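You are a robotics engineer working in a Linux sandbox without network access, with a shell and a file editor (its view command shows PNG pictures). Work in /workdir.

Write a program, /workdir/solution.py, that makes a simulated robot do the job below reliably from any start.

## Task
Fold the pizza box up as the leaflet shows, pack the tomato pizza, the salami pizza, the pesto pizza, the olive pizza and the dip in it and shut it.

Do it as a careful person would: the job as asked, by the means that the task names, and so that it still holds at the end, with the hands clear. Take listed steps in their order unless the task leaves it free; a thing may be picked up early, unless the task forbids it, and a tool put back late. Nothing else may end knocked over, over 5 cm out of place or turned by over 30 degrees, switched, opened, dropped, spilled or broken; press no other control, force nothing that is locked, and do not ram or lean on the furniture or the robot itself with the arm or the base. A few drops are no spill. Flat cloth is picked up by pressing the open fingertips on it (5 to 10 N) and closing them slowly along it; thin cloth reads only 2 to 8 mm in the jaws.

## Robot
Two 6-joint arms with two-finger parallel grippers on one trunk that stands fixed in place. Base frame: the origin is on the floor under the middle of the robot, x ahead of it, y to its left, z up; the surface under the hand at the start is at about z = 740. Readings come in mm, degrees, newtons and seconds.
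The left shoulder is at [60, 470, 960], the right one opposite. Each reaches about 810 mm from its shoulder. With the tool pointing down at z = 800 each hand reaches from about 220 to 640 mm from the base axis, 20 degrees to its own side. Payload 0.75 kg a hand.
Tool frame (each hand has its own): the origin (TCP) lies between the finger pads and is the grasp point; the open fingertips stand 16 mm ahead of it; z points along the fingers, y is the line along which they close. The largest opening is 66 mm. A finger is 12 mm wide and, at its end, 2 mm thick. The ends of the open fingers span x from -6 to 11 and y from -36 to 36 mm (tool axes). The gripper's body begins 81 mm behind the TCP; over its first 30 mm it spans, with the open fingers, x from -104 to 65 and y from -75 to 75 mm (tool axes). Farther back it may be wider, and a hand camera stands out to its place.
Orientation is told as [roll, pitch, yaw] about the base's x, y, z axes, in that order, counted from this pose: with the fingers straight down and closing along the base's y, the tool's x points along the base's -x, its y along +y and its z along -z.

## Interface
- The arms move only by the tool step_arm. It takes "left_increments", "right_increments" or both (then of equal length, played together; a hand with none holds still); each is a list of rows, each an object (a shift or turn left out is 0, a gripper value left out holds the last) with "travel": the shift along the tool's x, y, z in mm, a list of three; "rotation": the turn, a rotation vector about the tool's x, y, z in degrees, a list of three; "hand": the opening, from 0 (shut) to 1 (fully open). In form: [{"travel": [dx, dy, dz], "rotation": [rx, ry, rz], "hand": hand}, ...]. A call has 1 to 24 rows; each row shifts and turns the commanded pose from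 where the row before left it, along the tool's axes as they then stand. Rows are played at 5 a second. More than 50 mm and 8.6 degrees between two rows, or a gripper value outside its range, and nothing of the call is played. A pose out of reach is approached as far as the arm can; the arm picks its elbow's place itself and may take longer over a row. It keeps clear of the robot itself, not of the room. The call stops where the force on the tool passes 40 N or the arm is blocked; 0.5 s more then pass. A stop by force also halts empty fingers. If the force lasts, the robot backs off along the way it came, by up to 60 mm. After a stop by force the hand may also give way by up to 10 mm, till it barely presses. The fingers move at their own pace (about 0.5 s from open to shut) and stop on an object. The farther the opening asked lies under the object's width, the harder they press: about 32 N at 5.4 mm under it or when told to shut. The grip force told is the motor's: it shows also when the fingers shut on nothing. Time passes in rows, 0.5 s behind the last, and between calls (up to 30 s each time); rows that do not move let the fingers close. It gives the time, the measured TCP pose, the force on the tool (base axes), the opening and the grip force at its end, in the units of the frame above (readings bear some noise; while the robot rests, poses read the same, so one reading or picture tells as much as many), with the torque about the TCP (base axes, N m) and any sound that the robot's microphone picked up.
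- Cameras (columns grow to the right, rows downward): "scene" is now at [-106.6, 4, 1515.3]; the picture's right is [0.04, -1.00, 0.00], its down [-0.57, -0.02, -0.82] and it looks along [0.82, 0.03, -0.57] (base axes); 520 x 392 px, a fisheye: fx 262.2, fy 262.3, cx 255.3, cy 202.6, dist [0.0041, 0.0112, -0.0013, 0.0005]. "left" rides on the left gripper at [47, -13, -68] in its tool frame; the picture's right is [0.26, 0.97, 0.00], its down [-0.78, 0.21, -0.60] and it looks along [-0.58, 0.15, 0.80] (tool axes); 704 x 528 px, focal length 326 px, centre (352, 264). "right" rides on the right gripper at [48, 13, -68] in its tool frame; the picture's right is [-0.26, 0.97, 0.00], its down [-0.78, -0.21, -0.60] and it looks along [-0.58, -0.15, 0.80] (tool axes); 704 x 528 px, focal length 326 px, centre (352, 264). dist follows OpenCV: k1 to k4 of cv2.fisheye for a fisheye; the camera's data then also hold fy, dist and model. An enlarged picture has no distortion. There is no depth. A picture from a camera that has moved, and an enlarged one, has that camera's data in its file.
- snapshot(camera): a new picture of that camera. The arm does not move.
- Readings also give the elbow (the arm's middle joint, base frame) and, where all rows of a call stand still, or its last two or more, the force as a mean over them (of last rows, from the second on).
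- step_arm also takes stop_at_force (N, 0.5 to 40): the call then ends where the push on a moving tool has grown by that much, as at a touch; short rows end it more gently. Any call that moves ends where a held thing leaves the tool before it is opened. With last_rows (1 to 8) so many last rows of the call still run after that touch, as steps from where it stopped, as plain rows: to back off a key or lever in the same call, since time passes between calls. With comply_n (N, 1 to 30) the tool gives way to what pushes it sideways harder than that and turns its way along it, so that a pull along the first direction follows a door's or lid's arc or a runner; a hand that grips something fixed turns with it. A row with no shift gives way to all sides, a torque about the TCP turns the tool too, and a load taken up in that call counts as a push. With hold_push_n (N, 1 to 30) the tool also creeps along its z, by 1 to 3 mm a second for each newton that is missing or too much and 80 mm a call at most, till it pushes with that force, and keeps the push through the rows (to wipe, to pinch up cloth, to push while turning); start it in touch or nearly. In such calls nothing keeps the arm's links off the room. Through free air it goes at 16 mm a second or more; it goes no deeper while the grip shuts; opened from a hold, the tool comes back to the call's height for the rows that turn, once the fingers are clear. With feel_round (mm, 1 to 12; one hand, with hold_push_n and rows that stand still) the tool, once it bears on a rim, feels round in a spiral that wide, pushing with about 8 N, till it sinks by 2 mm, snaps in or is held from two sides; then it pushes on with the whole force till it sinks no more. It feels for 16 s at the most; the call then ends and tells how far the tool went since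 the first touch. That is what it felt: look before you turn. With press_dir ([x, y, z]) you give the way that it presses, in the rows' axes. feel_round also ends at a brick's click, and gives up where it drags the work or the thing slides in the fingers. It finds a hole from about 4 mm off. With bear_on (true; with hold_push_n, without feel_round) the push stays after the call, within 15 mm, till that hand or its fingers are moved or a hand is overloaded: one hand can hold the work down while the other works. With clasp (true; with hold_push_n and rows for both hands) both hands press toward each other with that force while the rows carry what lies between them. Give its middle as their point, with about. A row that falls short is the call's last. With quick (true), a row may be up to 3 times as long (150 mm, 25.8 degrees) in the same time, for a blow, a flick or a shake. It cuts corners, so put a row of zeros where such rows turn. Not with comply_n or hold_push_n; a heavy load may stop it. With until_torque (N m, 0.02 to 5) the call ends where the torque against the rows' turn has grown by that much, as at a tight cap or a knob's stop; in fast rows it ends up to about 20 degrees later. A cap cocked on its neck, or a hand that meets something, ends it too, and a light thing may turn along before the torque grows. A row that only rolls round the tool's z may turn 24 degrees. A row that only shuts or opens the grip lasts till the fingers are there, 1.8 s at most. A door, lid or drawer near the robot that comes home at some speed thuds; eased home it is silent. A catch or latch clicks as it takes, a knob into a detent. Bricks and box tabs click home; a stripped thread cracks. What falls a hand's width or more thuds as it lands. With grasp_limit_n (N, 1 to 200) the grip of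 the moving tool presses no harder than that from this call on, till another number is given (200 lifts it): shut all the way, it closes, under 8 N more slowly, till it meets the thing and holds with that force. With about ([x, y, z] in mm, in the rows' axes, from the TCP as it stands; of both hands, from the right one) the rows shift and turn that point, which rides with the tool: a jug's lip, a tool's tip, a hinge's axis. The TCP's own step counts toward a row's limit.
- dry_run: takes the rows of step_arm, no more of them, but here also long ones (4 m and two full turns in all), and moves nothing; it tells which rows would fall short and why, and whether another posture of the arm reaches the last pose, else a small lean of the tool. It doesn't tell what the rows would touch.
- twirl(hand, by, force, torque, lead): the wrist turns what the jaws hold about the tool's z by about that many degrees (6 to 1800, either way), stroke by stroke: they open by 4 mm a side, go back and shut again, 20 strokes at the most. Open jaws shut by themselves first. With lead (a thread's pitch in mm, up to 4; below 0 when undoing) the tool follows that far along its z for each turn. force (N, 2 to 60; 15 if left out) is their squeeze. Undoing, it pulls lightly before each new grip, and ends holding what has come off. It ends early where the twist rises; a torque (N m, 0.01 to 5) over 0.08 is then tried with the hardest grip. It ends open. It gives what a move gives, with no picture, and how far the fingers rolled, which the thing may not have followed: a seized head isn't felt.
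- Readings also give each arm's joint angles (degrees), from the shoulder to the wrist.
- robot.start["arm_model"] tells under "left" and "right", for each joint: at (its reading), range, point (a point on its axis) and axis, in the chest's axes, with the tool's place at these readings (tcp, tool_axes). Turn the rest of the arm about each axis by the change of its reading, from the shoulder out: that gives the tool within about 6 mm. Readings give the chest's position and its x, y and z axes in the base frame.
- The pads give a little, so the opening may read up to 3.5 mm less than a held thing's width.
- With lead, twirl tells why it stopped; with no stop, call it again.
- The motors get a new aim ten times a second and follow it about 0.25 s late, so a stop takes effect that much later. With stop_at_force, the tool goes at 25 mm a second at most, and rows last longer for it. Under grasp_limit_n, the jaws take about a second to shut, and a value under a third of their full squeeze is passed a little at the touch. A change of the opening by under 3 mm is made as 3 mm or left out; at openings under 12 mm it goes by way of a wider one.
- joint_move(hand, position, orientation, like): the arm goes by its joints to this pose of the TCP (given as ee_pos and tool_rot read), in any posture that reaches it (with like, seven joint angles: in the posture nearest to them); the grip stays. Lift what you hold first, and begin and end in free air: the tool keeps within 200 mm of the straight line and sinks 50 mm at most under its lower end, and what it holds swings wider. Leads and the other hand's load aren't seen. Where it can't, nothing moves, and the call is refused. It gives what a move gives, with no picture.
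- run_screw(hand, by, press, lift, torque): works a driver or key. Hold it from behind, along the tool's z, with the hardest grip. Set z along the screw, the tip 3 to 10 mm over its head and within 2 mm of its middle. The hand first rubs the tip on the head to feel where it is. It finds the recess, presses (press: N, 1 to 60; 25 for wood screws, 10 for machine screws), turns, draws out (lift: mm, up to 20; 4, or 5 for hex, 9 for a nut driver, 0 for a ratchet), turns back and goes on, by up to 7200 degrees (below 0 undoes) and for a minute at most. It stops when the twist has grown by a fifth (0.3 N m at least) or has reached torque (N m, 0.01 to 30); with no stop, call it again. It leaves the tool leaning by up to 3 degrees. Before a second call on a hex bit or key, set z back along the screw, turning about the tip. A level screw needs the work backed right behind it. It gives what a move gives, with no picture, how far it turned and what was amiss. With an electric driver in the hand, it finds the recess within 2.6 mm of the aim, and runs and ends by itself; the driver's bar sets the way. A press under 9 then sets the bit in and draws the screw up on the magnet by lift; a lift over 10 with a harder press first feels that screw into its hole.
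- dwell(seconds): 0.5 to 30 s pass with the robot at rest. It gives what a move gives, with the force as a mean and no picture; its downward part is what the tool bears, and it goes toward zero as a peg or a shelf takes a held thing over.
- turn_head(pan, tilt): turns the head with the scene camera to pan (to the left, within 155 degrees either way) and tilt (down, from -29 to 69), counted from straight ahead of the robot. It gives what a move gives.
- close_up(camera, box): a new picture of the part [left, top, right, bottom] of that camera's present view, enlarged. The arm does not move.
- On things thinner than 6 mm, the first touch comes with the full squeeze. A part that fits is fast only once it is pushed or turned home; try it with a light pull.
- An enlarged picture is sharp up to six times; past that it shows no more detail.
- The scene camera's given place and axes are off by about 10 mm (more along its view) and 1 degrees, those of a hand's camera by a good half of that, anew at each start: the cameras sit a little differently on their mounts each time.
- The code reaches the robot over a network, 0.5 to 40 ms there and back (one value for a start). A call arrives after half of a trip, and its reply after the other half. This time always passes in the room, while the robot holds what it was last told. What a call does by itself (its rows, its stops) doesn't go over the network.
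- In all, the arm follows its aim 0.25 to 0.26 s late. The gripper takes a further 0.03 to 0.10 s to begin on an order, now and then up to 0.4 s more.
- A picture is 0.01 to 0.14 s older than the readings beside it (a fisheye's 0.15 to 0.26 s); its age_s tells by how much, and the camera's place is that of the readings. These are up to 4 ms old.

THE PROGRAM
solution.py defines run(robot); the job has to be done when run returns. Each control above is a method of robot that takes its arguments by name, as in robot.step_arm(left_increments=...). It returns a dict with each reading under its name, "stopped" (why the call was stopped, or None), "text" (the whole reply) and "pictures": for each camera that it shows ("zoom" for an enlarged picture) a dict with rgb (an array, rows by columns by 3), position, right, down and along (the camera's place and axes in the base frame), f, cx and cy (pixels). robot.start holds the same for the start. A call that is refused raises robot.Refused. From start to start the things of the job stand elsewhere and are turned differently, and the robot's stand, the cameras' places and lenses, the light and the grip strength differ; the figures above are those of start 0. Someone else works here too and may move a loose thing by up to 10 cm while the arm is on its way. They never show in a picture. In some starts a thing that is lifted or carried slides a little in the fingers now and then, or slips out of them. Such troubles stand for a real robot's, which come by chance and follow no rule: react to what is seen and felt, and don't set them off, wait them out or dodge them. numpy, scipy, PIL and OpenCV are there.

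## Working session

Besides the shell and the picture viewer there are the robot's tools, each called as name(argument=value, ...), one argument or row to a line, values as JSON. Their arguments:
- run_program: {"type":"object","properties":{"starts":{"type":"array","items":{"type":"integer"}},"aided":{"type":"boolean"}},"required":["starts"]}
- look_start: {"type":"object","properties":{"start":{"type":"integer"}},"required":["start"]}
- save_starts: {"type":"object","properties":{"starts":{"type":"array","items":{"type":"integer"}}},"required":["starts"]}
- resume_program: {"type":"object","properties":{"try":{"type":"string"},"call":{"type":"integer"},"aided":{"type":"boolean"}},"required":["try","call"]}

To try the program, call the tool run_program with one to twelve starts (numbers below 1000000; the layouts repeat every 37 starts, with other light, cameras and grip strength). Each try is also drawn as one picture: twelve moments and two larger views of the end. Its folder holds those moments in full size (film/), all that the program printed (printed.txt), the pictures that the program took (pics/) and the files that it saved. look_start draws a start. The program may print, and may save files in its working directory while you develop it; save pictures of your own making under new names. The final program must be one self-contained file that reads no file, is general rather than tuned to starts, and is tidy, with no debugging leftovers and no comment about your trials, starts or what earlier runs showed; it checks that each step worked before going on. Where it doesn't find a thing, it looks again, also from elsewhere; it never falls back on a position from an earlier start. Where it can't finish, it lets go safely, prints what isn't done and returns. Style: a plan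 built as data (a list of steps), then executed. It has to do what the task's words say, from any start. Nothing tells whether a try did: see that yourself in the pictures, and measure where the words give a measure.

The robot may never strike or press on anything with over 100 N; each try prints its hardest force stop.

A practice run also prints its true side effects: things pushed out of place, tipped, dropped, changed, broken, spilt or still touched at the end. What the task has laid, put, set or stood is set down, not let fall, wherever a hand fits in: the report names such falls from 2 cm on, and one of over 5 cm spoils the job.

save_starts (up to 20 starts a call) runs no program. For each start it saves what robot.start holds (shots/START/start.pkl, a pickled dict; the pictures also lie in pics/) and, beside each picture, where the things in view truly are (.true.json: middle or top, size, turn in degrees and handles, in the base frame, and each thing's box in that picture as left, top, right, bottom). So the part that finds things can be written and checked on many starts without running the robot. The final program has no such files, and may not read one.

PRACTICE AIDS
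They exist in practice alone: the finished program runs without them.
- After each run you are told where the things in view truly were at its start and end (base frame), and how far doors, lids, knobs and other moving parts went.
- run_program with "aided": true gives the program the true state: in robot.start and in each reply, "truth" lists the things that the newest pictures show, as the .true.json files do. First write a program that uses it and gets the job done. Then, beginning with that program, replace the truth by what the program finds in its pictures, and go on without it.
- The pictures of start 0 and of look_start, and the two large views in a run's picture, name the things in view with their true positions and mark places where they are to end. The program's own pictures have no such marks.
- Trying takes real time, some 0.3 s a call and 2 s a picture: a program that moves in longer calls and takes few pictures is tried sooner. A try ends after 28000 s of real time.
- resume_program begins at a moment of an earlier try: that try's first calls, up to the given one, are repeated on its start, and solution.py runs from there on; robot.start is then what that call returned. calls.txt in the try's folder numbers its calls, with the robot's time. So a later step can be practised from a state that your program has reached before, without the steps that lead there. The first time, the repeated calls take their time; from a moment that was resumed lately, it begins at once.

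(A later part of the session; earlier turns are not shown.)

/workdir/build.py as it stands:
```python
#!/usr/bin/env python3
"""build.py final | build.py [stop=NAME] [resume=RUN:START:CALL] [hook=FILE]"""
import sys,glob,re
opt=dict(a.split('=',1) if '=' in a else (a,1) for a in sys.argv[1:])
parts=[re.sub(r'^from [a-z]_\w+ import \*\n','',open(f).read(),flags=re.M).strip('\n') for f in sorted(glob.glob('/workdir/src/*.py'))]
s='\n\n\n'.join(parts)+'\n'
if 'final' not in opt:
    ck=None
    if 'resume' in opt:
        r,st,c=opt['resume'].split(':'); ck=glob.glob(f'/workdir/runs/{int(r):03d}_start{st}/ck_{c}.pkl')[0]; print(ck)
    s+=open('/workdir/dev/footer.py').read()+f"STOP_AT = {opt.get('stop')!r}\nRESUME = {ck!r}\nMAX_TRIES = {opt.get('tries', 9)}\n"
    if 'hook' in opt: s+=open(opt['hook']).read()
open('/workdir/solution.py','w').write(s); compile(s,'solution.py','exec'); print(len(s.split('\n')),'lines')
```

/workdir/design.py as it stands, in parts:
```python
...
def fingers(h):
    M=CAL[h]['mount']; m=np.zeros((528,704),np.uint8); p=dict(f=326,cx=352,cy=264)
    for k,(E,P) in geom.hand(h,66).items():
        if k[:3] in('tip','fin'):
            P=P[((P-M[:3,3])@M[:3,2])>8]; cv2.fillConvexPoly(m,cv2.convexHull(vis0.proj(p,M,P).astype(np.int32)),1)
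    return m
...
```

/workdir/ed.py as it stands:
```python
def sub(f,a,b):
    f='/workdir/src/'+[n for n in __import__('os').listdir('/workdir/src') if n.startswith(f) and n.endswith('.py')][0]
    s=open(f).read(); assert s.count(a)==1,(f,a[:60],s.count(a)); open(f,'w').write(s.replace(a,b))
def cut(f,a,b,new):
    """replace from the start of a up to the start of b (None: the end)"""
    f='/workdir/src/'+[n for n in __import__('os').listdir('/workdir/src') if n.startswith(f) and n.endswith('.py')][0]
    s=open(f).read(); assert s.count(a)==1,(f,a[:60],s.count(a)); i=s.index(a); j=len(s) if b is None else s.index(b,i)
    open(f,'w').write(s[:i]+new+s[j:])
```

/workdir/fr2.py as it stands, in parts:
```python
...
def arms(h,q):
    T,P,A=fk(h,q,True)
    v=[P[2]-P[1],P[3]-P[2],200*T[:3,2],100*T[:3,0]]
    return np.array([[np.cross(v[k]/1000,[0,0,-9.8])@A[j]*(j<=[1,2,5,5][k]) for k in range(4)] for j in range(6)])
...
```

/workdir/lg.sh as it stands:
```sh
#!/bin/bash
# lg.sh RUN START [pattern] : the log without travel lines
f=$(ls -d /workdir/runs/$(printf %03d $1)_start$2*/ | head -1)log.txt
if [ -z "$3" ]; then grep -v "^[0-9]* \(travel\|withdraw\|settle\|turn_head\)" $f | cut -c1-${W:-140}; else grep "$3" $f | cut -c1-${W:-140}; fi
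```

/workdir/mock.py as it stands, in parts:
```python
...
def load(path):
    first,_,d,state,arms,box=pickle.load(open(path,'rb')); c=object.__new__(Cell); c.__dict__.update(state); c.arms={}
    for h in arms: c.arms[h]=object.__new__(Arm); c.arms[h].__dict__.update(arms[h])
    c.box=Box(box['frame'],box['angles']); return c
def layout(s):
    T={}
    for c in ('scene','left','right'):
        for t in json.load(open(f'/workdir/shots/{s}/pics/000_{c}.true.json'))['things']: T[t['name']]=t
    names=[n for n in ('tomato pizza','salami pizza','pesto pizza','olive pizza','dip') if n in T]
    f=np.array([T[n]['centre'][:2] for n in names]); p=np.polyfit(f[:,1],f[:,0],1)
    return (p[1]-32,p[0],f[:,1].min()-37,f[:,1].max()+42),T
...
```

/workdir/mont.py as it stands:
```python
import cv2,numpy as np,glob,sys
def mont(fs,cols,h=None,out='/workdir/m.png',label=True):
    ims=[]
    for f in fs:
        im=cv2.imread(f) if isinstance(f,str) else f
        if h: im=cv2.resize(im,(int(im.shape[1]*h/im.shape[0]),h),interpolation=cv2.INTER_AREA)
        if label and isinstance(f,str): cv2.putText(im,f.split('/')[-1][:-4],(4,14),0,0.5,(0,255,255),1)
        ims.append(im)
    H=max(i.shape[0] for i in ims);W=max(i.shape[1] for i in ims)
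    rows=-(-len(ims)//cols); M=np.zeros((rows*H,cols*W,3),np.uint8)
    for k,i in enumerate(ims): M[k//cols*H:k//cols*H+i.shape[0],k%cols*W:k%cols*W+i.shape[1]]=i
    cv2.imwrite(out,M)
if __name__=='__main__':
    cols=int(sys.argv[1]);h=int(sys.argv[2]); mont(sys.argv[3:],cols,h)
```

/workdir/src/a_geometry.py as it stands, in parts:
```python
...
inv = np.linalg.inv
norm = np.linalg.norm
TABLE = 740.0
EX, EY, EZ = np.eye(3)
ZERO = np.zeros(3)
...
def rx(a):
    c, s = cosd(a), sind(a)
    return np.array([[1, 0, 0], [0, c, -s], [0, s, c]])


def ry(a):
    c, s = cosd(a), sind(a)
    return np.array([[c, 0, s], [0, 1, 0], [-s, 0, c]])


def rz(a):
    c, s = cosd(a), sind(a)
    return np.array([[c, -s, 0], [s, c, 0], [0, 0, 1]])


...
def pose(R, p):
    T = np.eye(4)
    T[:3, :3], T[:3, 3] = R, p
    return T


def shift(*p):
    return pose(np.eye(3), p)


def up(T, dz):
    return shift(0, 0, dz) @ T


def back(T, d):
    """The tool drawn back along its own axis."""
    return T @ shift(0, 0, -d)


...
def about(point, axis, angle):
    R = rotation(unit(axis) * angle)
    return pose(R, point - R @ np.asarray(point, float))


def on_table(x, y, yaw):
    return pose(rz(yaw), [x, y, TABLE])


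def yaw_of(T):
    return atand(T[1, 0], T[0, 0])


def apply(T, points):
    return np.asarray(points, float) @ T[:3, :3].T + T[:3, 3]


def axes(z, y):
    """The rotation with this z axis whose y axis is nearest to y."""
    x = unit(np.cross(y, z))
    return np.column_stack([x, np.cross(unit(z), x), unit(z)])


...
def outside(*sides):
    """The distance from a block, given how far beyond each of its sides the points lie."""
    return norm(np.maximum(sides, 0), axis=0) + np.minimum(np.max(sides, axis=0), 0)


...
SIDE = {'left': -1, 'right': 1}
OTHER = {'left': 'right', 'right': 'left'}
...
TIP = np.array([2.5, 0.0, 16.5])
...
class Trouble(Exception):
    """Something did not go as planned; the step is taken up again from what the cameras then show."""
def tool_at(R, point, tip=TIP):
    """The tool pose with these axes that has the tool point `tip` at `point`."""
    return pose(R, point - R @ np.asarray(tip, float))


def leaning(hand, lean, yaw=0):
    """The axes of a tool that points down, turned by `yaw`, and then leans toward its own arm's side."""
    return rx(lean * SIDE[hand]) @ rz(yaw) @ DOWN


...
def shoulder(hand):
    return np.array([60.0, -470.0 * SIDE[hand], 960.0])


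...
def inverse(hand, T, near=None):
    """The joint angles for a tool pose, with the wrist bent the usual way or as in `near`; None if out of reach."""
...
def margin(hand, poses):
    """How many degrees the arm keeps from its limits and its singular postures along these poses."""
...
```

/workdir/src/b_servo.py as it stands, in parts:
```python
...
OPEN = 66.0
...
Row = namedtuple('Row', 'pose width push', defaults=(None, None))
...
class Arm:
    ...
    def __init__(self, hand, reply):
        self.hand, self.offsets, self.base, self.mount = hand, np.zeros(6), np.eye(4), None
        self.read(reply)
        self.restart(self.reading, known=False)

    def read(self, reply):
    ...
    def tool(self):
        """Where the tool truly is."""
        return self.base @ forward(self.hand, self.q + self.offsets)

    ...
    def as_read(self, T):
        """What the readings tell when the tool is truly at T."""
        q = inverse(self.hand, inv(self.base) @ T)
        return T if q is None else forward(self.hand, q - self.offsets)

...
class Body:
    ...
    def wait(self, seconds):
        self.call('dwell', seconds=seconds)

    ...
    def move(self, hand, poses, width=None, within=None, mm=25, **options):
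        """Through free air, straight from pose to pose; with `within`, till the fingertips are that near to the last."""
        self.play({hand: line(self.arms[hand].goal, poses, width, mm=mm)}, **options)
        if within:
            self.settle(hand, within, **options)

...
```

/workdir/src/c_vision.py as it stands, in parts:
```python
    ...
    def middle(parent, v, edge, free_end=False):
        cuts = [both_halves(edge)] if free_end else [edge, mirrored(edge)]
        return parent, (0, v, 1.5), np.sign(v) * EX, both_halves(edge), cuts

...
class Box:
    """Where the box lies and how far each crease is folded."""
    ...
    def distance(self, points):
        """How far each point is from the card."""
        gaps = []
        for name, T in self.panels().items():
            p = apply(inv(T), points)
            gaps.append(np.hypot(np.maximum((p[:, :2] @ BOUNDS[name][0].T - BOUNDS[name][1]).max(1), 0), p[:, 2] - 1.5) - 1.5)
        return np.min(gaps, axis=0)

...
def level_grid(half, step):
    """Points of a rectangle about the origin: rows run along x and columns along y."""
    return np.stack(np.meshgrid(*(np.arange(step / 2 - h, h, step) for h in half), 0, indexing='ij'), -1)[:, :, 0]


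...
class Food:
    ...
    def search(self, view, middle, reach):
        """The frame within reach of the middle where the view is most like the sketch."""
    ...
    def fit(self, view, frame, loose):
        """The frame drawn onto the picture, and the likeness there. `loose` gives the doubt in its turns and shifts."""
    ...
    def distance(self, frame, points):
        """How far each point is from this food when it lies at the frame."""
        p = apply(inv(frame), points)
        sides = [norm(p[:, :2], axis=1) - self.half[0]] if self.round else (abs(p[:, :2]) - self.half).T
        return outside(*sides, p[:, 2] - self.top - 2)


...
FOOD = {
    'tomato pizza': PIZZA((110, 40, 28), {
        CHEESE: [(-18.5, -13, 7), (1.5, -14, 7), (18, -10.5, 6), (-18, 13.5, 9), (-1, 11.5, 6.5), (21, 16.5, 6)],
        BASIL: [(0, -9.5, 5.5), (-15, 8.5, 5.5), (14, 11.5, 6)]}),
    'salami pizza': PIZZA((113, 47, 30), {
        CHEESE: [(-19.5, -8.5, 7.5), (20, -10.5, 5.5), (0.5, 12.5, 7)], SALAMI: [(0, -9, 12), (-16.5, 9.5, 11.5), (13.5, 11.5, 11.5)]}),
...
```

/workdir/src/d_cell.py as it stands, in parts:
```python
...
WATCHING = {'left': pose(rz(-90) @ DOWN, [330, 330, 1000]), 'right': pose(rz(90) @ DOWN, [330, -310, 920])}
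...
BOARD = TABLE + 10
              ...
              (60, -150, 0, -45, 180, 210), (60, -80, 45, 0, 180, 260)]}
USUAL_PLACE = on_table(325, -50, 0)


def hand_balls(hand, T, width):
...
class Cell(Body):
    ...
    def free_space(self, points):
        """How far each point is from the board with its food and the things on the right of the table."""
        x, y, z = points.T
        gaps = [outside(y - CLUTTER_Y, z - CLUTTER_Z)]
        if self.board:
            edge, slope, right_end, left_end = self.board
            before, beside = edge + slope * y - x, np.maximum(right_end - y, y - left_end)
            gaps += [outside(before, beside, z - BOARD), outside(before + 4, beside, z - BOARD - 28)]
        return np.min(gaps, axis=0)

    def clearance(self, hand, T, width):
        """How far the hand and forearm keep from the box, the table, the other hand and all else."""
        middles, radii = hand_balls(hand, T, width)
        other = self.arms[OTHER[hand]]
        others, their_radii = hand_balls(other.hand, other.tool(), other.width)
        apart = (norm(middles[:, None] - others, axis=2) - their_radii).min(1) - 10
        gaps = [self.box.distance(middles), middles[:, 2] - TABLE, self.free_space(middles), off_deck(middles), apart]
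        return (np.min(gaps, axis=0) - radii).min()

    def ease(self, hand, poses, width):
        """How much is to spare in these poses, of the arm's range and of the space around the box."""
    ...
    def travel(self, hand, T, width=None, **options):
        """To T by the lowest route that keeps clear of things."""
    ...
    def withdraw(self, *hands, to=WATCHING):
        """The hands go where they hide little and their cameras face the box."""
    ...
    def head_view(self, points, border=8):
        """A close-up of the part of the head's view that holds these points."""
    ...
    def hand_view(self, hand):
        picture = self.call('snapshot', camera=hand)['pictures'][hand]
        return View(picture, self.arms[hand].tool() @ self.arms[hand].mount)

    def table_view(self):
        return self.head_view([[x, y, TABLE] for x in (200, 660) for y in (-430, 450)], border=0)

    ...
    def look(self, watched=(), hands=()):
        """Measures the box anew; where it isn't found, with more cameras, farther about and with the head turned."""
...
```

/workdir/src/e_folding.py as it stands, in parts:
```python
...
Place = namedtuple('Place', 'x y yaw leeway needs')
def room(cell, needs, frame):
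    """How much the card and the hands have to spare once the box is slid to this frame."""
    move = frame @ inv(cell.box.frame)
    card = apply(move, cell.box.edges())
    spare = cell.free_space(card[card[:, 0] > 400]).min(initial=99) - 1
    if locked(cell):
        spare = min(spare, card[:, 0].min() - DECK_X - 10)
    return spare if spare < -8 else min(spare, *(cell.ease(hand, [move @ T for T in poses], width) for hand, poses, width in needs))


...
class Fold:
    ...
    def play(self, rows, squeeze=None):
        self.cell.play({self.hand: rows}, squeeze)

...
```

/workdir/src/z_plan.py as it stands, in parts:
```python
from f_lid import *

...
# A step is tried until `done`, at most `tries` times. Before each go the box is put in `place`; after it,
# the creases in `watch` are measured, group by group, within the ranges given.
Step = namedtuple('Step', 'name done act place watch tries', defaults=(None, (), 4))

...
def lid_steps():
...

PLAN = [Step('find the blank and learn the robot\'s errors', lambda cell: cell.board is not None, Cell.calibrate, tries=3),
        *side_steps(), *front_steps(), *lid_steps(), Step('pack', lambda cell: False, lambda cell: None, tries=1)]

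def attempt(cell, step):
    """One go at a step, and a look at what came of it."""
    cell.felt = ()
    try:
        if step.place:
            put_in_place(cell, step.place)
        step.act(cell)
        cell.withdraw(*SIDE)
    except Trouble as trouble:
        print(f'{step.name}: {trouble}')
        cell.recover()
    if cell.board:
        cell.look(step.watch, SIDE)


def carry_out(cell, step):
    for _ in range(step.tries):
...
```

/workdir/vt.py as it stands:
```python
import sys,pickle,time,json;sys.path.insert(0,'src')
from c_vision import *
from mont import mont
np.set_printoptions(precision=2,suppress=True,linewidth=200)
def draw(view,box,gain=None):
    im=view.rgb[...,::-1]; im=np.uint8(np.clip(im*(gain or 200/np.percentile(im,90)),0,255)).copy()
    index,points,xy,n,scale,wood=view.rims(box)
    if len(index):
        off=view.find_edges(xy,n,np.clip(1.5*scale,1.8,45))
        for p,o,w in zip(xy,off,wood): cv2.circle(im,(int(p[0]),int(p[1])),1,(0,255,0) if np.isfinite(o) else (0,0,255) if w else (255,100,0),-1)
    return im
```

```bash
cd /workdir && cat > src/g_packing.py <<'EOF'
from f_lid import *


# ---------------------------------------------------------------------------- finding the food

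LYING = (0.01, 0.01, 20, 20, 20, 0.01)
OVERLOOKS = [('left', 450, 190, 1000), ('right', 450, -190, 960), ('right', 330, -110, 960), ('left', 330, 260, 1040)]


def in_box(cell, frame):
    return abs(apply(inv(cell.box.frame), frame[:3, 3])[:2]).max() < 88


def resting(cell, frame):
    """The frame set level on what is under it."""
    (x, y), (edge, slope, right_end, left_end) = frame[:2, 3], cell.board
    on_board = right_end < y < left_end and 0 < x - edge - slope * y < 90
    return pose(rz(yaw_of(frame)), [x, y, TABLE + 3 if in_box(cell, frame) else BOARD if on_board else TABLE])


def spot(cell, name, view, frame, reach, loose=LYING):
    """Where the view shows this food within reach of the frame, or None."""
    food = FOOD[name]
    for within in (reach, 14):
        frame = food.search(view, resting(cell, frame)[:3, 3], within)
    frame, likeness = food.fit(view, frame, loose)
    return frame if likeness > 0.68 else None


def food_views(cell):
    """Views of the box, of the board and, from the hands, of what the head can't see: each with its middle and reach."""
    edge, slope, right_end, left_end = cell.board
    y = (right_end + left_end) / 2
    box, board = (cell.box.frame, [100, 100], 100), (shift(edge + slope * y, y, BOARD), [120, 330], 330)
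    for frame, half, reach in ([box] if cell.notes.get('packing') else []) + [board]:
        yield cell.head_view(apply(frame, level_grid(half, 20)).reshape(-1, 3)), frame, reach
    yield cell.table_view(), shift(420, 0, TABLE), 400
    for hand, x, y, z in OVERLOOKS:
        cell.travel(hand, pose(leaning(hand, 0, 0), [x, y, z]))
        view = cell.hand_view(hand)
        cell.withdraw(hand)
        yield view, shift(x + 50, y, TABLE), 250


def find_food(cell):
    """Looks for the food that has been handled or lies in the box, till all of it is found."""
    cell.food = {name: frame for name, frame in cell.food.items() if not in_box(cell, frame)}
    views = food_views(cell)
    while len(cell.food) < len(FOOD) and (sight := next(views, None)):
        found = {name: spot(cell, name, *sight) for name in FOOD if name not in cell.food}
        cell.food.update({name: frame for name, frame in found.items() if frame is not None})


# ---------------------------------------------------------------------------- packing

SLOTS = [(u, v) for v in (52, -44) for u in (46, -46)]
MIDDLE = np.array([0, 4, 3])
GENTLE = 4  # a grip that leaves no dent


def packed(cell, name):
    """It lies in the box, clear of where the wings and the flap will come, and a pizza leaves room for the dip."""
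    if name not in cell.food:
        return False
    food, frame = FOOD[name], inv(cell.box.frame) @ cell.food[name]
    u, v, _ = apply(frame, [[*(food.half * corner), 0] for corner in product((1, -1), repeat=2)]).T
    return abs(u).max() < 78.5 and -81 < v.min() < v.max() < 89 and (food.round or food.distance(frame, MIDDLE[None])[0] > 20)


def free_slots(cell, name, hand):
    """Where in the box this food may go, nearest to the hand first: a free corner, or for the dip the widest gap."""
    def gaps(points):
        return np.min([np.full(len(points), 99)] + [FOOD[other].distance(inv(cell.box.frame) @ frame, points)
                                                   for other, frame in cell.food.items() if other != name], axis=0)

    if FOOD[name].round:
        points = MIDDLE + level_grid((12, 12), 0.5).reshape(-1, 3)
        return [points[np.argmax(gaps(points) - 0.1 * norm(points - MIDDLE, axis=1))][:2]]
    return [slot for slot in SLOTS[::-SIDE[hand]] if gaps(np.array([[*slot, 3]]))[0] > 18]


# How a hand holds food: which way its camera faces, how far it leans along the food's x, the point (x, z) of the food
# that is between the pads, and how far it is skewed and tipped to the side when it closes.
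Grip = namedtuple('Grip', 'hand face lean x z skew tip', defaults=(0, 0))


def holding(food, grip):
    """The tool's pose in the food's frame."""
    R = rz(grip.skew) @ rx(grip.tip) @ ry(grip.lean) @ axes(-EZ, grip.face * EY)
    return tool_at(R, [grip.x, 0, grip.z], TIP - (9 if food.round else 4.5) * EZ)


def taking(food, frame, grip):
    """The poses from which the hand looks at the food, comes down and grips."""
    T = frame @ holding(food, grip)
    return [up(back(T, 70), 35), up(T, 30), T]


def laying(cell, food, slot, grip):
    """The poses that lower the food to a slot, and the way toward the box's middle.

    The hand leans less than it may have to at the board, and the food rights itself as it lands. A pizza is also tipped
    toward the middle, so that the outer finger clears the wall.
    """
    side = 0 if food.round else np.sign(slot[0])
    inward = cell.box.frame[:3, :3] @ [-side, -abs(side) * np.sign(slot[1]), 0]
    frame = (cell.box.frame @ shift(*slot, 3) @ about([-side * food.half[1], 0, 0], EY, -8 * side)
             @ pose(rz(-90 * SIDE[grip.hand]), ZERO))
    T = frame @ holding(food, grip._replace(lean=min(grip.lean, 22), skew=0, tip=0))
    return [shift(*(d * inward + dz * EZ)) @ T for d, dz in ((8, 75), (5, 26), (0, 15), (0, 0))], inward


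def facing(frame, hand, turns):
    """The food's frame turned by one of these angles, in the order in which its x points best at the hand's shoulder."""
    frames = [frame @ pose(rz(turn), ZERO) for turn in turns]
    return sorted(frames, key=lambda frame: -frame[:3, 0] @ (shoulder(hand) - frame[:3, 3]))


def spare(cell, hand, poses, width, allowance=0):
    """The least that the arm's range and the hand's surroundings leave to spare in these poses."""
    reach = margin(hand, [cell.arms[hand].as_read(T) for T in poses])
    return reach if reach < 0 else min(reach, min(cell.clearance(hand, T, width) for T in poses) + allowance)


def plan_carry(cell, name, frame, hands):
    """The food's frame, the grip and the slot: the most upright way that leaves room enough, or else the most."""
    food, options = FOOD[name], []
    for hand, face, lean in product(hands, (1, -1), (15, 22, 28, 34, 39, 44)):
        grip = Grip(hand, face, lean, 0, 24 if food.round else 10.5)
        rooms = [(min(spare(cell, hand, laying(cell, food, slot, grip)[0], 52, 8), 3), slot) for slot in free_slots(cell, name, hand)]
        room, slot = max(rooms, key=lambda option: option[0], default=(-99, None))
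        for turned in facing(frame, hand, range(0, 360, 30))[:6] if food.round else facing(frame, hand, (0, 180))[:1]:
            s = np.sign(apply(inv(turned), shoulder(hand))[1])
            tweaks = [(0, 0, 0)] if food.round else product((0, 10), (0, 6, 11), (0, 4, 7, 11, -11))
            options += [(max(lean, 20) + 0.6 * x + 1.5 * skew + 1.5 * abs(tip), room, turned, grip._replace(x=x, skew=s * skew, tip=-s * tip), slot)
                        for x, skew, tip in tweaks]
    best, plan = -8, None
    for _, room, turned, grip, slot in sorted(options, key=lambda option: option[0]):
        if room > best + 0.5:
            poses = taking(food, turned, grip)
            room = min(room, spare(cell, grip.hand, poses + [up(poses[-1], 60)], OPEN, 2 + abs(grip.tip) / 3))
        if room > best + 0.5:
            best, plan = room, (turned, grip, slot)
    if plan is None:
        raise Trouble(f'no hand can take the {name}')
    return plan


def close_in(cell, name):
    """Brings an open hand round the food, going by a last look from that hand."""
    food, frame = FOOD[name], cell.food.pop(name, None)
    for _ in range(3):
        if frame is None:
            break
        turned, grip, slot = plan_carry(cell, name, frame, SIDE)
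        cell.withdraw(OTHER[grip.hand])
        cell.travel(grip.hand, taking(food, turned, grip)[0], OPEN, squeeze=200)
        before, frame = frame, spot(cell, name, cell.hand_view(grip.hand), frame, 120, (2, 2, 20, 20, 20, 4))
        if frame is not None and norm(frame[:3, 3] - before[:3, 3]) < 20:
            yaw = yaw_of(turned) if food.round else yaw_of(facing(frame, grip.hand, (0, 180))[0])
            turned, grip, slot = plan_carry(cell, name, pose(rz(yaw), frame[:3, 3]), [grip.hand])
            poses = taking(food, turned, grip)
            cell.travel(grip.hand, poses[0])
            cell.move(grip.hand, poses[1:], mm=15, within=1.5)
            return grip, slot
    raise Trouble(f'the {name} is not where it was')


def as_held(cell, food, grip):
    """The grip as the hand's camera shows it, for the food may have slid in the fingers."""
    arm = cell.arms[grip.hand]
    view, frame = cell.hand_view(grip.hand), arm.tool() @ inv(holding(food, grip))
    fits = [food.fit(view, frame @ shift(x, 0, 0), (2, 10, 2, 10, 1, 4)) for x in (0, -8, 8)]
    frame, likeness = max(fits, key=lambda fit: fit[1])
    x, _, z = apply(inv(frame) @ arm.tool() @ inv(holding(food, grip)), [grip.x, 0, grip.z])
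    return grip._replace(x=x, z=max(z, grip.z - 2)) if likeness > 0.75 else grip


def let_go(cell, hand, inward):
    """Opens the fingers a little, mostly on the side that has room, and lifts them out."""
    arm = cell.arms[hand]
    T, arm.load = shift(*(1.5 * inward)) @ arm.goal, None
    cell.play({hand: [Row(T, min(arm.width + 10, OPEN), ZERO)] * 3}, squeeze=200)
    cell.move(hand, [up(T, 16), up(back(T, 50), 30)], mm=15)


def pack(names, cell):
    """Carries the first of these that is not yet packed into the box. If the way there fails, it is put back."""
    name = next(name for name in names if not packed(cell, name))
    food, cell.notes['packing'] = FOOD[name], True
    grip, slot = close_in(cell, name)
    hand, arm, careful = grip.hand, cell.arms[grip.hand], dict(squeeze=GENTLE, carrying=True)
    home, grip = arm.goal, grip._replace(skew=0, tip=0)

    def held():
        return abs(arm.width - 2 * food.half[1] + 1) < 6

    cell.play({hand: [Row(home, 0)]}, GENTLE)
    if not held():
        raise Trouble(f'the {name} is not in the fingers')
    arm.load = inv(holding(food, grip))
    try:
        cell.move(hand, [up(home, 8), up(home, 50)], mm=15, **careful)
        cell.travel(hand, laying(cell, food, slot, grip)[0][0], **careful)
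        poses, inward = laying(cell, food, slot, as_held(cell, food, grip))
        if not held():
            raise Trouble(f'the {name} has slipped out of the fingers')
        cell.move(hand, poses[:-1], mm=15, within=1.2, **careful)
        cell.move(hand, poses[-1:], mm=4, **careful)
    except Trouble:
        cell.wait(1)
        if held():
            cell.travel(hand, up(home, 40), squeeze=GENTLE)
            cell.move(hand, [home], mm=8, squeeze=GENTLE)
            let_go(cell, hand, ZERO)
        arm.load = None
        raise
    let_go(cell, hand, inward)
EOF
cat > e4.py <<'EOF'
from ed import *
sub('b',"""        self.hand, self.offsets, self.base, self.mount = hand, np.zeros(6), np.eye(4), None
""","""        self.hand, self.offsets, self.base, self.mount = hand, np.zeros(6), np.eye(4), None
        self.load = None  # the frame of the food that it holds, in the tool's
""")
sub('d',"""            gaps += [outside(before, beside, z - BOARD), outside(before + 4, beside, z - BOARD - 28)]
""","""            row = [outside(before + 4, beside, z - BOARD - 28)]
            gaps += [outside(before, beside, z - BOARD)] + ([FOOD[name].distance(frame, points) for name, frame in self.food.items()] or row)
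""")
sub('d',"""        other = self.arms[OTHER[hand]]
""","""        other, load = self.arms[OTHER[hand]], self.arms[hand].load
        if load is not None:
            middles, radii = np.vstack([middles, apply(T @ load, LOAD_BALLS)]), np.append(radii, [12] * len(LOAD_BALLS))
""")
sub('d',"USUAL_PLACE = on_table(325, -50, 0)\n","USUAL_PLACE = on_table(325, -50, 0)\nLOAD_BALLS = [(x, y, 10) for x in (-22, 0, 22) for y in (-16, 16)]\n")
sub('z','from f_lid import *','from g_packing import *')
sub('z',"""# the creases in `watch` are measured, group by group, within the ranges given.
Step = namedtuple('Step', 'name done act place watch tries', defaults=(None, (), 4))""","""# the creases in `watch` are measured, group by group, within the ranges given, and `check` looks at the rest.
Step = namedtuple('Step', 'name done act place watch tries check', defaults=(None, (), 4, None))""")
sub('z',"""PLAN = [""","""def all_packed(names, cell):
    return all(packed(cell, name) for name in names)


def packing_steps():
    place = Place(338, -35, 4, 25, lambda cell: [])
    yield Step('find the food', lambda cell: len(cell.food) == len(FOOD), lambda cell: None, place, check=find_food)
    for i, name in enumerate(FOOD):
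        names = list(FOOD)[:i + 1]
        yield Step(f'pack the {name}', partial(all_packed, names), partial(pack, names), place, tries=7, check=find_food)


PLAN = [""")
sub('z',"*lid_steps(), Step('pack',","*lid_steps(), *packing_steps(), Step('shut',")
sub('z',"""        cell.look(step.watch, SIDE)
""","""        cell.look(step.watch, SIDE)
    if step.check:
        step.check(cell)
""")
sub('e',"""    return spare if spare < -8 else min(spare, *(cell.ease(hand, [move @ T for T in poses], width) for hand, poses, width in needs))""",
"""    return spare if spare < -8 else min([spare] + [cell.ease(hand, [move @ T for T in poses], width) for hand, poses, width in needs])""")
EOF
python3 e4.py
python3 - <<'EOF'
s=open('/workdir/mock.py').read()
s=s.replace("c.arms[h].__dict__.update(arms[h])","c.arms[h].__dict__.update({'load':None,**arms[h]})")
open('/workdir/mock.py','w').write(s)
EOF
cat > t27.py <<'EOF'
from mock import *
for s in (range(20) if len(sys.argv)<2 else map(int,sys.argv[1:])):
    c=load('runs/092_start2/ck_700.pkl'); c.board,T=layout(s); c.box=Box(on_table(338,-35,4),c.box.angles); t0=time.time()
    for a in c.arms.values(): a.offsets*=0; a.base=np.eye(4); a.q=inverse(a.hand,WATCHING[a.hand])
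    if any(n not in T for n in FOOD): print(s,'missing'); continue
    c.food={n:pose(rz(T[n]['yaw']),[*T[n]['centre'][:2],750]) for n in FOOD}; out=[]
    for n,f in FOOD.items():
        F=c.food.pop(n)
        try:
            turned,g,slot=plan_carry(c,n,F,SIDE); P=taking(f,turned,g); L=laying(c,f,slot,g)[0]
            out.append(f"{F[0,3]:.0f},{F[1,3]:.0f} {g.hand[0]}{g.face:+d} l{g.lean} x{g.x} s{abs(g.skew):.0f} t{abs(g.tip):.0f} m{margin(g.hand,P):.0f}c{min(c.clearance(g.hand,p,66) for p in P):.0f}/m{margin(g.hand,L):.0f}c{min(c.clearance(g.hand,p,52) for p in L):.0f}")
            c.food[n]=c.box.frame@pose(rz(90),[*slot,3])
        except Trouble as t: out.append(f'{F[:2,3]} NONE')
    print(s,' | '.join(out),f'{time.time()-t0:.0f}s')
EOF
python3 t27.py
```

```text
0 613,162 l+1 l22 x0 s0 t4 m5c4/m15c-3 | 606,64 l+1 l28 x10 s6 t11 m3c-0/m20c-3 | 599,-34 r+1 l34 x0 s6 t11 m3c0/m27c-3 | 592,-131 r+1 l22 x0 s0 t0 m7c6/m24c-3 | 586,-222 r+1 l15 x0 s0 t0 m21c15/m30c11 2s
1 591,44 l+1 l22 x10 s0 t11 m3c0/m17c-3 | 594,-53 r+1 l28 x0 s0 t11 m3c-0/m28c-3 | 596,-151 r+1 l22 x0 s0 t0 m4c6/m27c-3 | 599,-249 r-1 l15 x0 s0 t0 m13c6/m21c-1 | 601,-340 r+1 l15 x0 s0 t0 m19c15/m30c11 1s
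2 528,186 l+1 l15 x0 s0 t0 m23c6/m27c-2 | 528,88 l+1 l15 x0 s0 t0 m11c6/m30c-2 | 527,-10 r+1 l22 x0 s0 t4 m3c4/m28c-3 | 527,-108 r+1 l15 x0 s0 t0 m15c6/m24c-2 | 527,-199 r+1 l15 x0 s0 t0 m28c15/m30c11 1s
3 552,160 l+1 l15 x0 s0 t0 m15c6/m27c-2 | 544,63 l+1 l22 x0 s0 t0 m3c6/m15c-3 | 535,-35 r+1 l22 x0 s0 t0 m5c6/m28c-3 | 527,-132 r+1 l15 x0 s0 t0 m19c6/m25c-2 | 519,-223 r+1 l15 x0 s0 t0 m31c15/m30c11 1s
4 533,209 l+1 l15 x0 s0 t0 m24c6/m27c-2 | 530,111 l+1 l15 x0 s0 t0 m14c6/m30c-2 | 528,13 l+1 l22 x0 s0 t4 m5c4/m15c-3 | 526,-85 r+1 l15 x0 s0 t0 m12c6/m33c-2 | 524,-176 r+1 l15 x0 s0 t0 m27c15/m30c11 1s
5 563,164 l+1 l15 x0 s0 t0 m14c6/m27c-2 | 560,66 l+1 l22 x0 s0 t4 m5c4/m15c-3 | 558,-32 r+1 l22 x0 s0 t11 m6c-0/m28c-3 | 556,-130 r+1 l15 x0 s0 t0 m12c6/m25c-2 | 553,-221 r+1 l15 x0 s0 t0 m26c15/m30c11 1s
6 569,228 l+1 l15 x0 s0 t0 m18c6/m27c-2 | 560,130 l+1 l15 x0 s0 t0 m8c6/m30c-2 | 551,32 l+1 l22 x0 s0 t7 m4c2/m15c-3 | 542,-65 r+1 l15 x0 s0 t0 m6c6/m33c-2 | 534,-156 r+1 l15 x0 s0 t0 m6c15/m30c11 1s
7 524,266 l+1 l15 x0 s0 t0 m29c6/m27c-2 | 530,168 l+1 l15 x0 s0 t0 m21c6/m30c-2 | 535,70 l+1 l15 x0 s0 t0 m8c6/m10c-2 | 540,-27 r+1 l22 x0 s0 t4 m4c4/m28c-3 | 544,-118 r+1 l15 x0 s0 t0 m17c15/m30c11 1s
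8 605,129 l+1 l22 x0 s0 t7 m5c2/m15c-3 | 592,32 l+1 l39 x10 s11 t11 m4c-0/m20c-3 | 579,-65 r+1 l22 x0 s0 t7 m5c2/m27c-3 | 566,-162 r+1 l15 x0 s0 t0 m15c6/m21c-2 | 554,-252 r+1 l15 x0 s0 t0 m28c14/m30c11 2s
9 567,25 l+1 l22 x0 s0 t11 m3c-0/m15c-3 | 567,-73 r+1 l22 x0 s0 t4 m6c4/m28c-3 | 568,-171 r+1 l15 x0 s0 t0 m13c6/m25c-2 | 568,-269 r-1 l15 x0 s0 t0 m21c6/m21c-1 | 569,-360 r+1 l22 x0 s0 t0 m26c1/m27c10 1s
10 522,266 l+1 l15 x0 s0 t0 m29c6/m27c-2 | 531,169 l+1 l15 x0 s0 t0 m21c6/m30c-2 | 539,71 l+1 l15 x0 s0 t0 m7c6/m10c-2 | 547,-27 r+1 l22 x0 s0 t7 m4c2/m28c-3 | 555,-117 r+1 l15 x0 s0 t0 m15c15/m30c11 1s
11 563,-284 r-1 l15 x0 s0 t0 m22c6/m34c-1 | 559,-186 r+1 l15 x0 s0 t0 m17c6/m24c-2 | 555,-88 r+1 l22 x0 s0 t0 m6c6/m27c-3 | 552,10 l-1 l22 x10 s0 t11 m4c-0/m18c-2 | 548,101 l+1 l15 x0 s0 t0 m6c10/m22c11 1s
12 555,-228 r+1 l15 x0 s0 t0 m21c6/m33c-2 | 563,-131 r+1 l15 x0 s0 t0 m11c6/m24c-2 | 571,-33 r+1 l22 x0 s0 t11 m4c-0/m27c-3 | 579,65 l-1 l22 x0 s0 t11 m4c-0/m20c-2 | 586,155 l+1 l15 x0 s0 t0 m14c15/m22c11 1s
13 588,207 l+1 l15 x0 s0 t0 m13c6/m27c-2 | 587,109 l+1 l22 x0 s0 t4 m5c4/m15c-3 | 587,11 l+1 l39 x10 s0 t11 m3c0/m20c-3 | 587,-87 r+1 l22 x0 s0 t4 m3c4/m27c-3 | 587,-178 r+1 l15 x0 s0 t0 m16c15/m30c11 2s
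14 620,228 l+1 l15 x0 s0 t0 m5c6/m27c-2 | 614,131 l+1 l15 x0 s0 t11 m4c-0/m30c-2 | 607,33 l+1 l39 x0 s11 t11 m3c-0/m15c-3 | 601,-65 r+1 l22 x10 s0 t11 m5c0/m28c-3 | 595,-156 r+1 l15 x0 s0 t0 m12c15/m30c11 2s
15 511,230 l+1 l15 x0 s0 t0 m29c6/m27c-2 | 523,132 l+1 l15 x0 s0 t0 m19c6/m30c-2 | 535,35 l+1 l22 x0 s0 t0 m7c6/m15c-3 | 547,-62 r+1 l22 x0 s0 t0 m4c6/m28c-3 | 558,-152 r+1 l15 x0 s0 t0 m19c15/m30c11 1s
16 542,204 l+1 l15 x0 s0 t0 m21c6/m27c-2 | 537,106 l+1 l15 x0 s0 t0 m11c6/m30c-2 | 532,8 l+1 l22 x0 s0 t7 m4c2/m15c-3 | 526,-90 r+1 l15 x0 s0 t0 m13c6/m33c-2 | 521,-181 r+1 l15 x0 s0 t0 m28c15/m30c11 1s
17 540,71 l+1 l15 x0 s0 t0 m6c6/m27c-2 | 542,-27 r+1 l22 x0 s0 t4 m4c4/m28c-3 | 543,-125 r+1 l15 x0 s0 t0 m13c6/m24c-2 | 544,-223 r+1 l15 x0 s0 t0 m23c6/m25c-2 | 545,-314 r+1 l15 x0 s0 t0 m18c1/m30c11 1s
18 518,46 l+1 l15 x0 s0 t0 m8c6/m27c-2 | 525,-52 r+1 l15 x0 s0 t0 m5c6/m33c-2 | 532,-150 r+1 l15 x0 s0 t0 m17c6/m24c-2 | 539,-247 r-1 l15 x0 s0 t0 m24c6/m24c-1 | 546,-338 r+1 l15 x0 s0 t0 m29c15/m30c11 1s
19 536,141 l+1 l15 x0 s0 t0 m18c6/m27c-2 | 541,43 l+1 l22 x0 s0 t0 m4c6/m15c-3 | 546,-55 r+1 l22 x0 s0 t4 m6c4/m28c-3 | 550,-153 r+1 l15 x0 s0 t0 m15c6/m25c-2 | 555,-244 r+1 l15 x0 s0 t0 m6c15/m30c11 1s
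```

```bash
cd /workdir && cat > e5.py <<'EOF'
from ed import *
sub('g',"product((0, 10), (0, 6, 11), (0, 4, 7, 11, -11))","product((0, 6, 12), (0, 6, 10, 14), tips)")
sub('g',"""    food, options = FOOD[name], []
""","""    food, options, tips = FOOD[name], [], (0, 9, -9) if in_box(cell, frame) else (0, 4, 7)
""")
sub('g',"2 + abs(grip.tip) / 3))","1 + abs(grip.tip) / 4))")
EOF
python3 e5.py; python3 t27.py 0 1 8 9 11 12 13 14;  ./build.py resume=92:2:700 stop=shut
```

```text
0 613,162 l+1 l22 x0 s0 t4 m5c4/m15c-3 | 606,64 l+1 l34 x0 s14 t7 m4c2/m18c-3 | 599,-34 r+1 l34 x6 s10 t7 m3c2/m28c-3 | 592,-131 r+1 l22 x0 s0 t0 m7c6/m24c-3 | 586,-222 r+1 l15 x0 s0 t0 m21c15/m30c11 2s
1 591,44 l+1 l34 x6 s0 t7 m4c3/m16c-3 | 594,-53 r+1 l34 x6 s0 t7 m3c2/m28c-3 | 596,-151 r+1 l22 x0 s0 t0 m4c6/m27c-3 | 599,-249 r-1 l15 x0 s0 t0 m13c6/m21c-1 | 601,-340 r+1 l15 x0 s0 t0 m19c15/m30c11 2s
8 605,129 l+1 l22 x0 s0 t7 m5c2/m15c-3 | 592,32 l+1 l39 x12 s14 t7 m3c2/m20c-3 | 579,-65 r+1 l22 x6 s0 t4 m4c4/m28c-3 | 566,-162 r+1 l15 x0 s0 t0 m15c6/m21c-2 | 554,-252 r+1 l15 x0 s0 t0 m28c14/m30c11 2s
9 567,25 l+1 l28 x0 s0 t7 m3c2/m15c-3 | 567,-73 r+1 l22 x6 s0 t0 m3c6/m28c-3 | 568,-171 r+1 l15 x0 s0 t0 m13c6/m25c-2 | 568,-269 r-1 l15 x0 s0 t0 m21c6/m21c-1 | 569,-360 r+1 l28 x0 s0 t0 m25c1/m27c10 2s
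11 563,-284 r-1 l15 x0 s0 t0 m22c6/m34c-1 | 559,-186 r+1 l15 x0 s0 t0 m17c6/m24c-2 | 555,-88 r+1 l22 x0 s0 t0 m6c6/m27c-3 | 552,10 l-1 l28 x6 s0 t7 m3c2/m19c-2 | 548,101 l+1 l15 x0 s0 t0 m6c10/m22c11 1s
12 555,-228 r+1 l15 x0 s0 t0 m21c6/m33c-2 | 563,-131 r+1 l15 x0 s0 t0 m11c6/m24c-2 | 571,-33 r+1 l28 x0 s0 t7 m3c2/m27c-3 | 579,65 l-1 l28 x12 s0 t7 m3c2/m18c-2 | 586,155 l+1 l15 x0 s0 t0 m14c15/m22c11 1s
13 588,207 l+1 l15 x0 s0 t0 m13c6/m27c-2 | 587,109 l+1 l22 x0 s0 t4 m5c4/m15c-3 | 587,11 l+1 l39 x0 s10 t7 m3c2/m18c-3 | 587,-87 r+1 l22 x0 s0 t4 m3c4/m27c-3 | 587,-178 r+1 l15 x0 s0 t0 m16c15/m30c11 2s
14 620,228 l+1 l15 x0 s0 t0 m5c6/m27c-2 | 614,131 l+1 l22 x12 s0 t7 m3c2/m17c-3 | 607,33 l+1 l39 x12 s14 t7 m3c2/m20c-3 | 601,-65 r+1 l28 x6 s0 t7 m4c2/m28c-3 | 595,-156 r+1 l15 x0 s0 t0 m12c15/m30c11 2s
/workdir/runs/092_start2/ck_700.pkl
2110 lines
```

resume_program(
  try="092_start2",
  call=700,
  aided=true,
)

```text
start 2: the program ran to its end; ended at 1585 s after 234 calls; force stops 0; side effects: none; picture: runs/093_start2/film.png
truly, at the start (base frame, mm): pizza box middle [271.0, 4.0, 741.0], turned 1.0 degrees; tomato pizza middle [528.0, 186.0, 759.0], turned -87.0 degrees; pizza box inside top [271.0, 5.0, 743.0], turned 1.0 degrees; salami pizza middle [528.0, 88.0, 759.0], turned -92.0 degrees; pesto pizza middle [527.0, -10.0, 759.0], turned -88.0 degrees; olive pizza middle [527.0, -108.0, 759.0], turned -93.0 degrees; dip middle [527.0, -199.0, 763.0], turned -90.0 degrees; pizza box wall top middle [273.0, -141.0, 741.0], turned to -0.0 degrees (shut 90.0, open 0.0); pizza box front wall middle [273.0, -113.0, 741.0], turned to -0.0 degrees (shut 90.0, open 0.0); pizza box right front ear middle [384.0, -112.0, 741.0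], turned to -0.0 degrees (shut 90.0, open 0.0); pizza box inner wall middle [274.0, -169.0, 741.0], turned to 0.0 degrees (shut 90.0, open 0.0); pizza box right side middle [382.0, 6.0, 741.0], turned to 0.0 degrees (shut 90.0, open 0.0); pizza box back wall middle [268.0, 120.0, 741.0], turned to -0.0 degrees (shut 90.0, open 0.0); pizza box right back ear middle [380.0, 122.0, 741.0], turned to 0.0 degrees (shut 90.0, open 0.0); pizza box right lid wing middle [368.0, 237.0, 741.0], turned to 0.0 degrees (shut 90.0, open 0.0); pizza box lid middle [266.0, 232.0, 741.0], turned to 0.0 degrees (shut 90.0, open 0.0)
truly, at the end (base frame, mm): pizza box middle [339.0, -40.0, 741.0], turned 4.0 degrees; tomato pizza middle [379.0, 14.0, 752.0], turned -85.0 degrees; pizza box inside top [339.0, -38.0, 743.0], turned 4.0 degrees; salami pizza middle [292.0, 9.0, 752.0], turned -85.0 degrees; pesto pizza middle [297.0, -80.0, 752.0], turned -85.0 degrees; olive pizza middle [528.0, -108.0, 759.0], turned -94.0 degrees; dip middle [527.0, -199.0, 763.0], turned -91.0 degrees; pizza box lid flap middle [321.0, 238.0, 888.0], turned to 46.6 degrees (shut 90.0, open 0.0); battery barrel middle [298.0, -397.0, 783.0], turned -90.0 degrees; microphone handle middle [418.0, -407.0, 792.0], turned -90.0 degrees; slim battery middle [298.0, -449.0, 769.0], turned 180.0 degrees; cell holder middle [298.0, -437.0, 753.0], turned -90.0 degrees; pizza box wall top middle [344.0, -128.0, 792.0], turned to 81.7 degrees (shut 90.0, open 0.0); pizza box front wall middle [344.0, -132.0, 767.0], turned to 89.5 degrees (shut 90.0, open 0.0); pizza box inner wall middle [344.0, -125.0, 768.0], turned to 97.4 degrees (shut 90.0, open 0.0); pizza box lid middle [326.0, 164.0, 819.0], turned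 to -0.8 degrees (shut 90.0, open 0.0)
truly, parts that move: pizza box wall top turns from 90 (shut) to 0 (open) degrees: -0 at the start, -0 to 81.9 on the way, 81.7 at the end; pizza box front wall turns from 90 (shut) to 0 (open) degrees: -0 at the start, -0 to 89.5 on the way, 89.5 at the end; pizza box right front ear turns from 90 (shut) to 0 (open) degrees: -0 at the start, -0 to 89.6 on the way, 89.6 at the end; pizza box inner wall turns from 90 (shut) to 0 (open) degrees: 0 at the start, 0 to 97.4 on the way, 97.4 at the end; pizza box right side turns from 90 (shut) to 0 (open) degrees: 0 at the start, 0 to 89.9 on the way, 89.7 at the end; pizza box back wall turns from 90 (shut) to 0 (open) degrees: -0 at the start, -0 to 35.5 on the way, 35.3 at the end; pizza box right back ear turns from 90 (shut) to 0 (open) degrees: 0 at the start, 0 to 88.5 on the way, 88.4 at the end; pizza box right lid wing turns from 90 (shut) to 0 (open) degrees: 0 at the start, -0.3 to 172 on the way, 102.3 at the end
pack the pesto pizza: the pesto pizza is not where it was
pack the pesto pizza: the pesto pizza is not where it was
pack the pesto pizza: the pesto pizza is not where it was
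pack the pesto pizza: the pesto pizza is not where it was
pack the pesto pizza: the pesto pizza is not where it was
pack the pesto pizza: the pesto pizza is not where it was
calls 934 first not done: pack the pesto pizza
```

```bash
cd /workdir && W=150 ./lg.sh 93 2; cat runs/093_start2/printed.txt
```

```text
700 ==== ATTEMPT find the food fw=90 wt=82 iw=97 bw=36 flap=47 fs=90 ffe=90 fbe=88 fwg=102 ns=89 nfe=90 nbe=88 nwg=97 box360,-32,741,-12,0
702 LOOK [362.1 -32.1 740. ] -11.3 d[ 2.1 -0.1] 0.7 m331/0 rms0.27 wt=88.4(82) iw=102.9(97)
703 slide_by_side r:e[-0.3 -0.2 -1. ] F[1. 0. 1.] w24.4 g0.0  
704 slide_by_side r:e[-1.   0.1 -1.8] F[0. 0. 5.] w2.0 g23.7 box359,-32,741,-11,0 
705 slide_by_side r:e[ 0.8 -2.1 -1.4] F[-2. -4.  2.] w2.0 g24.2 box337,-37,742,4,0 
706 slide_by_side r:e[0.2 0.6 1.7] F[ 0. -0. -2.] w19.9 g0.2 bw=37 box337,-37,741,4,0 
711 LOOK [339.3 -36.5 740. ] 3.9 d[2.3 0.5] -0.1 m640/0 rms0.36 wt=88.2(82) iw=102.8(97)
714 LOOK [339.3 -36.5 740. ] 4.0 d[2.3 0.5] 0.0 m625/0 rms0.39 wt=88.1(82) iw=102.8(97)
715 ==== RESULT 700 find the food ok t22
715 ==== ATTEMPT pack the tomato pizza fw=90 wt=82 iw=97 bw=36 flap=47 fs=90 ffe=90 fbe=88 fwg=102 ns=89 nfe=90 nbe=88 nwg=97 box337,-37,741,4,0
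720 close_in l:e[0.3 0.2 0.2] F[-0. -0.  1.] w65.8 g0.0  
721 pack l:e[-1.5  0.7 -2.4] F[-3.  2.  3.] w48.7 g1.6 tom527,186,759,-87,0 
722 pack l:e[-1.1 -0.5 -0.7] F[ 0.  0. -3.] w45.4 g2.3 tom528,185,811,-87,0 
725 pack l:e[ 0.5 -0.9  0.2] F[-0.  0.  1.] w45.4 g2.0 tom378,15,776,-85,8 
726 pack l:e[ 0.3  0.2 -1.6] F[ 0. -0.  1.] w45.4 g2.2 tom378,17,759,-85,8 
727 let_go l:e[ 1.   0.5 -0.9] F[-2.  4.  2.] w55.4 g0.1 box338,-37,741,3,0 tom380,17,752,-85,0 
728 let_go l:e[ 1.3  0.1 -0.7] F[ 2. -4. -2.] w55.4 g0.0 tom379,17,752,-85,0 
734 LOOK [340.6 -36.  740. ] 3.6 d[2.6 1. ] 0.6 m645/4 rms0.35 wt=88.1(82) iw=102.8(97)
735 ==== RESULT 715 pack the tomato pizza ok t55
735 ==== ATTEMPT pack the salami pizza fw=90 wt=82 iw=97 bw=35 flap=47 fs=90 ffe=90 fbe=88 fwg=102 ns=89 nfe=90 nbe=88 nwg=97 box338,-37,741,3,0
740 close_in l:e[-1.4 -0.7 -0.3] F[ 1. -0.  0.] w66.1 g0.0  
743 pack l:e[-0.3 -0.5 -0.5] F[ 5. -4.  2.] w46.2 g2.6  
744 pack l:e[-1.3 -0.7 -1. ] F[ 0.  0. -2.] w45.1 g2.2 sal527,88,809,-92,0 
747 pack l:e[ 0.4 -1.4  0.8] F[0. 0. 1.] w45.1 g2.9 sal292,11,777,-86,8 
750 pack l:e[-0.1  0.9 -1.4] F[-0.  2.  0.] w45.1 g1.9 sal292,13,759,-86,8 
751 let_go l:e[ 0.3 -1.  -0.5] F[-3.  3.  1.] w55.2 g0.4 box338,-37,741,4,0 sal291,13,752,-85,0 
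752 let_go l:e[-0.3 -0.7 -0.2] F[ 0.  0. -2.] w55.2 g0.1  
758 LOOK [340.6 -35.8 740. ] 3.8 d[2.6 1.2] -0.2 m620/14 rms0.35 wt=88.1(82) iw=102.9(97)
759 ==== RESULT 735 pack the salami pizza ok t88
759 ==== ATTEMPT pack the pesto pizza fw=90 wt=82 iw=97 bw=35 flap=47 fs=90 ffe=90 fbe=88 fwg=102 ns=89 nfe=90 nbe=88 nwg=97 box338,-37,741,4,0
764 close_in r:e[-2.4 -1.4 -4.2] F[-3. -3.  1.] w65.8 g0.0  
768 pack r:e[-0.1  0.3 -1.4] F[-1. -1.  2.] w47.0 g2.0 pes527,-10,759,-88,0 
769 pack r:e[-0.7  0.5  0.3] F[-0.  1. -3.] w45.9 g2.3 pes526,-10,811,-88,0 
772 pack r:e[-0.6 -1.9 -1.1] F[0. 1. 2.] w45.9 g2.2 pes297,-86,772,-86,12 
775 pack r:e[1.3 5.5 5.6] F[-1. -0.  8.] w44.8 g2.6 pes299,-78,764,-85,11 
776 let_go r:e[-0.2  4.6  3.6] F[-2.  0.  6.] w54.6 g0.1 box339,-39,741,4,0 tom379,16,752,-85,0 sal292,11,752,-85,0 pes298,-78,752,-85,0 
777 let_go r:e[-0.3 -0.3 -0.6] F[ 0. -1. -2.] w54.9 g0.0 box339,-40,741,4,0 tom379,14,752,-85,0 sal292,9,752,-85,0 pes297,-80,752,-85,0 
783 LOOK [341.4 -39.1 740. ] 3.8 d[2.4 0.9] -0.2 m614/13 rms0.35 wt=88.3(82) iw=103.0(97)
802 ==== RESULT 759 pack the pesto pizza  t157
802 ==== ATTEMPT pack the pesto pizza fw=90 wt=82 iw=97 bw=35 flap=47 fs=90 ffe=90 fbe=88 fwg=102 ns=89 nfe=90 nbe=88 nwg=97 box339,-40,741,4,0
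805 LOOK [341.  -39.6 740. ] 3.8 d[2.  0.4] -0.2 m635/12 rms0.38 wt=88.3(82) iw=103.1(97)
824 ==== RESULT 802 pack the pesto pizza  t195
824 ==== ATTEMPT pack the pesto pizza fw=90 wt=82 iw=97 bw=35 flap=47 fs=90 ffe=90 fbe=88 fwg=102 ns=89 nfe=90 nbe=88 nwg=97 box339,-40,741,4,0
827 LOOK [341.1 -39.6 740. ] 3.8 d[2.1 0.4] -0.2 m625/13 rms0.36 wt=88.2(82) iw=103.1(97)
846 ==== RESULT 824 pack the pesto pizza  t231
846 ==== ATTEMPT pack the pesto pizza fw=90 wt=82 iw=97 bw=35 flap=47 fs=90 ffe=90 fbe=88 fwg=102 ns=89 nfe=90 nbe=88 nwg=97 box339,-40,741,4,0
849 LOOK [341.1 -39.5 740. ] 3.8 d[2.1 0.5] -0.2 m640/14 rms0.37 wt=88.0(82) iw=102.9(97)
868 ==== RESULT 846 pack the pesto pizza  t267
868 ==== ATTEMPT pack the pesto pizza fw=90 wt=82 iw=97 bw=35 flap=47 fs=90 ffe=90 fbe=88 fwg=102 ns=89 nfe=90 nbe=88 nwg=97 box339,-40,741,4,0
871 LOOK [341.  -39.7 740. ] 3.8 d[2.  0.3] -0.2 m641/12 rms0.35 wt=88.1(82) iw=103.1(97)
890 ==== RESULT 868 pack the pesto pizza  t303
890 ==== ATTEMPT pack the pesto pizza fw=90 wt=82 iw=97 bw=35 flap=47 fs=90 ffe=90 fbe=88 fwg=102 ns=89 nfe=90 nbe=88 nwg=97 box339,-40,741,4,0
893 LOOK [340.9 -39.6 740. ] 3.8 d[1.9 0.4] -0.2 m619/15 rms0.37 wt=87.8(82) iw=102.8(97)
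912 ==== RESULT 890 pack the pesto pizza  t340
912 ==== ATTEMPT pack the pesto pizza fw=90 wt=82 iw=97 bw=35 flap=47 fs=90 ffe=90 fbe=88 fwg=102 ns=89 nfe=90 nbe=88 nwg=97 box339,-40,741,4,0
915 LOOK [341.1 -39.6 740. ] 3.8 d[2.1 0.4] -0.2 m632/14 rms0.34 wt=87.8(82) iw=102.9(97)
934 ==== RESULT 912 pack the pesto pizza  t376
934 END fw=90 wt=82 iw=97 bw=35 flap=47 fs=90 ffe=90 fbe=88 fwg=102 ns=89 nfe=90 nbe=88 nwg=97 box339,-40,741,4,0
pack the pesto pizza: the pesto pizza is not where it was
pack the pesto pizza: the pesto pizza is not where it was
pack the pesto pizza: the pesto pizza is not where it was
pack the pesto pizza: the pesto pizza is not where it was
pack the pesto pizza: the pesto pizza is not where it was
pack the pesto pizza: the pesto pizza is not where it was
calls 934 first not done: pack the pesto pizza
```

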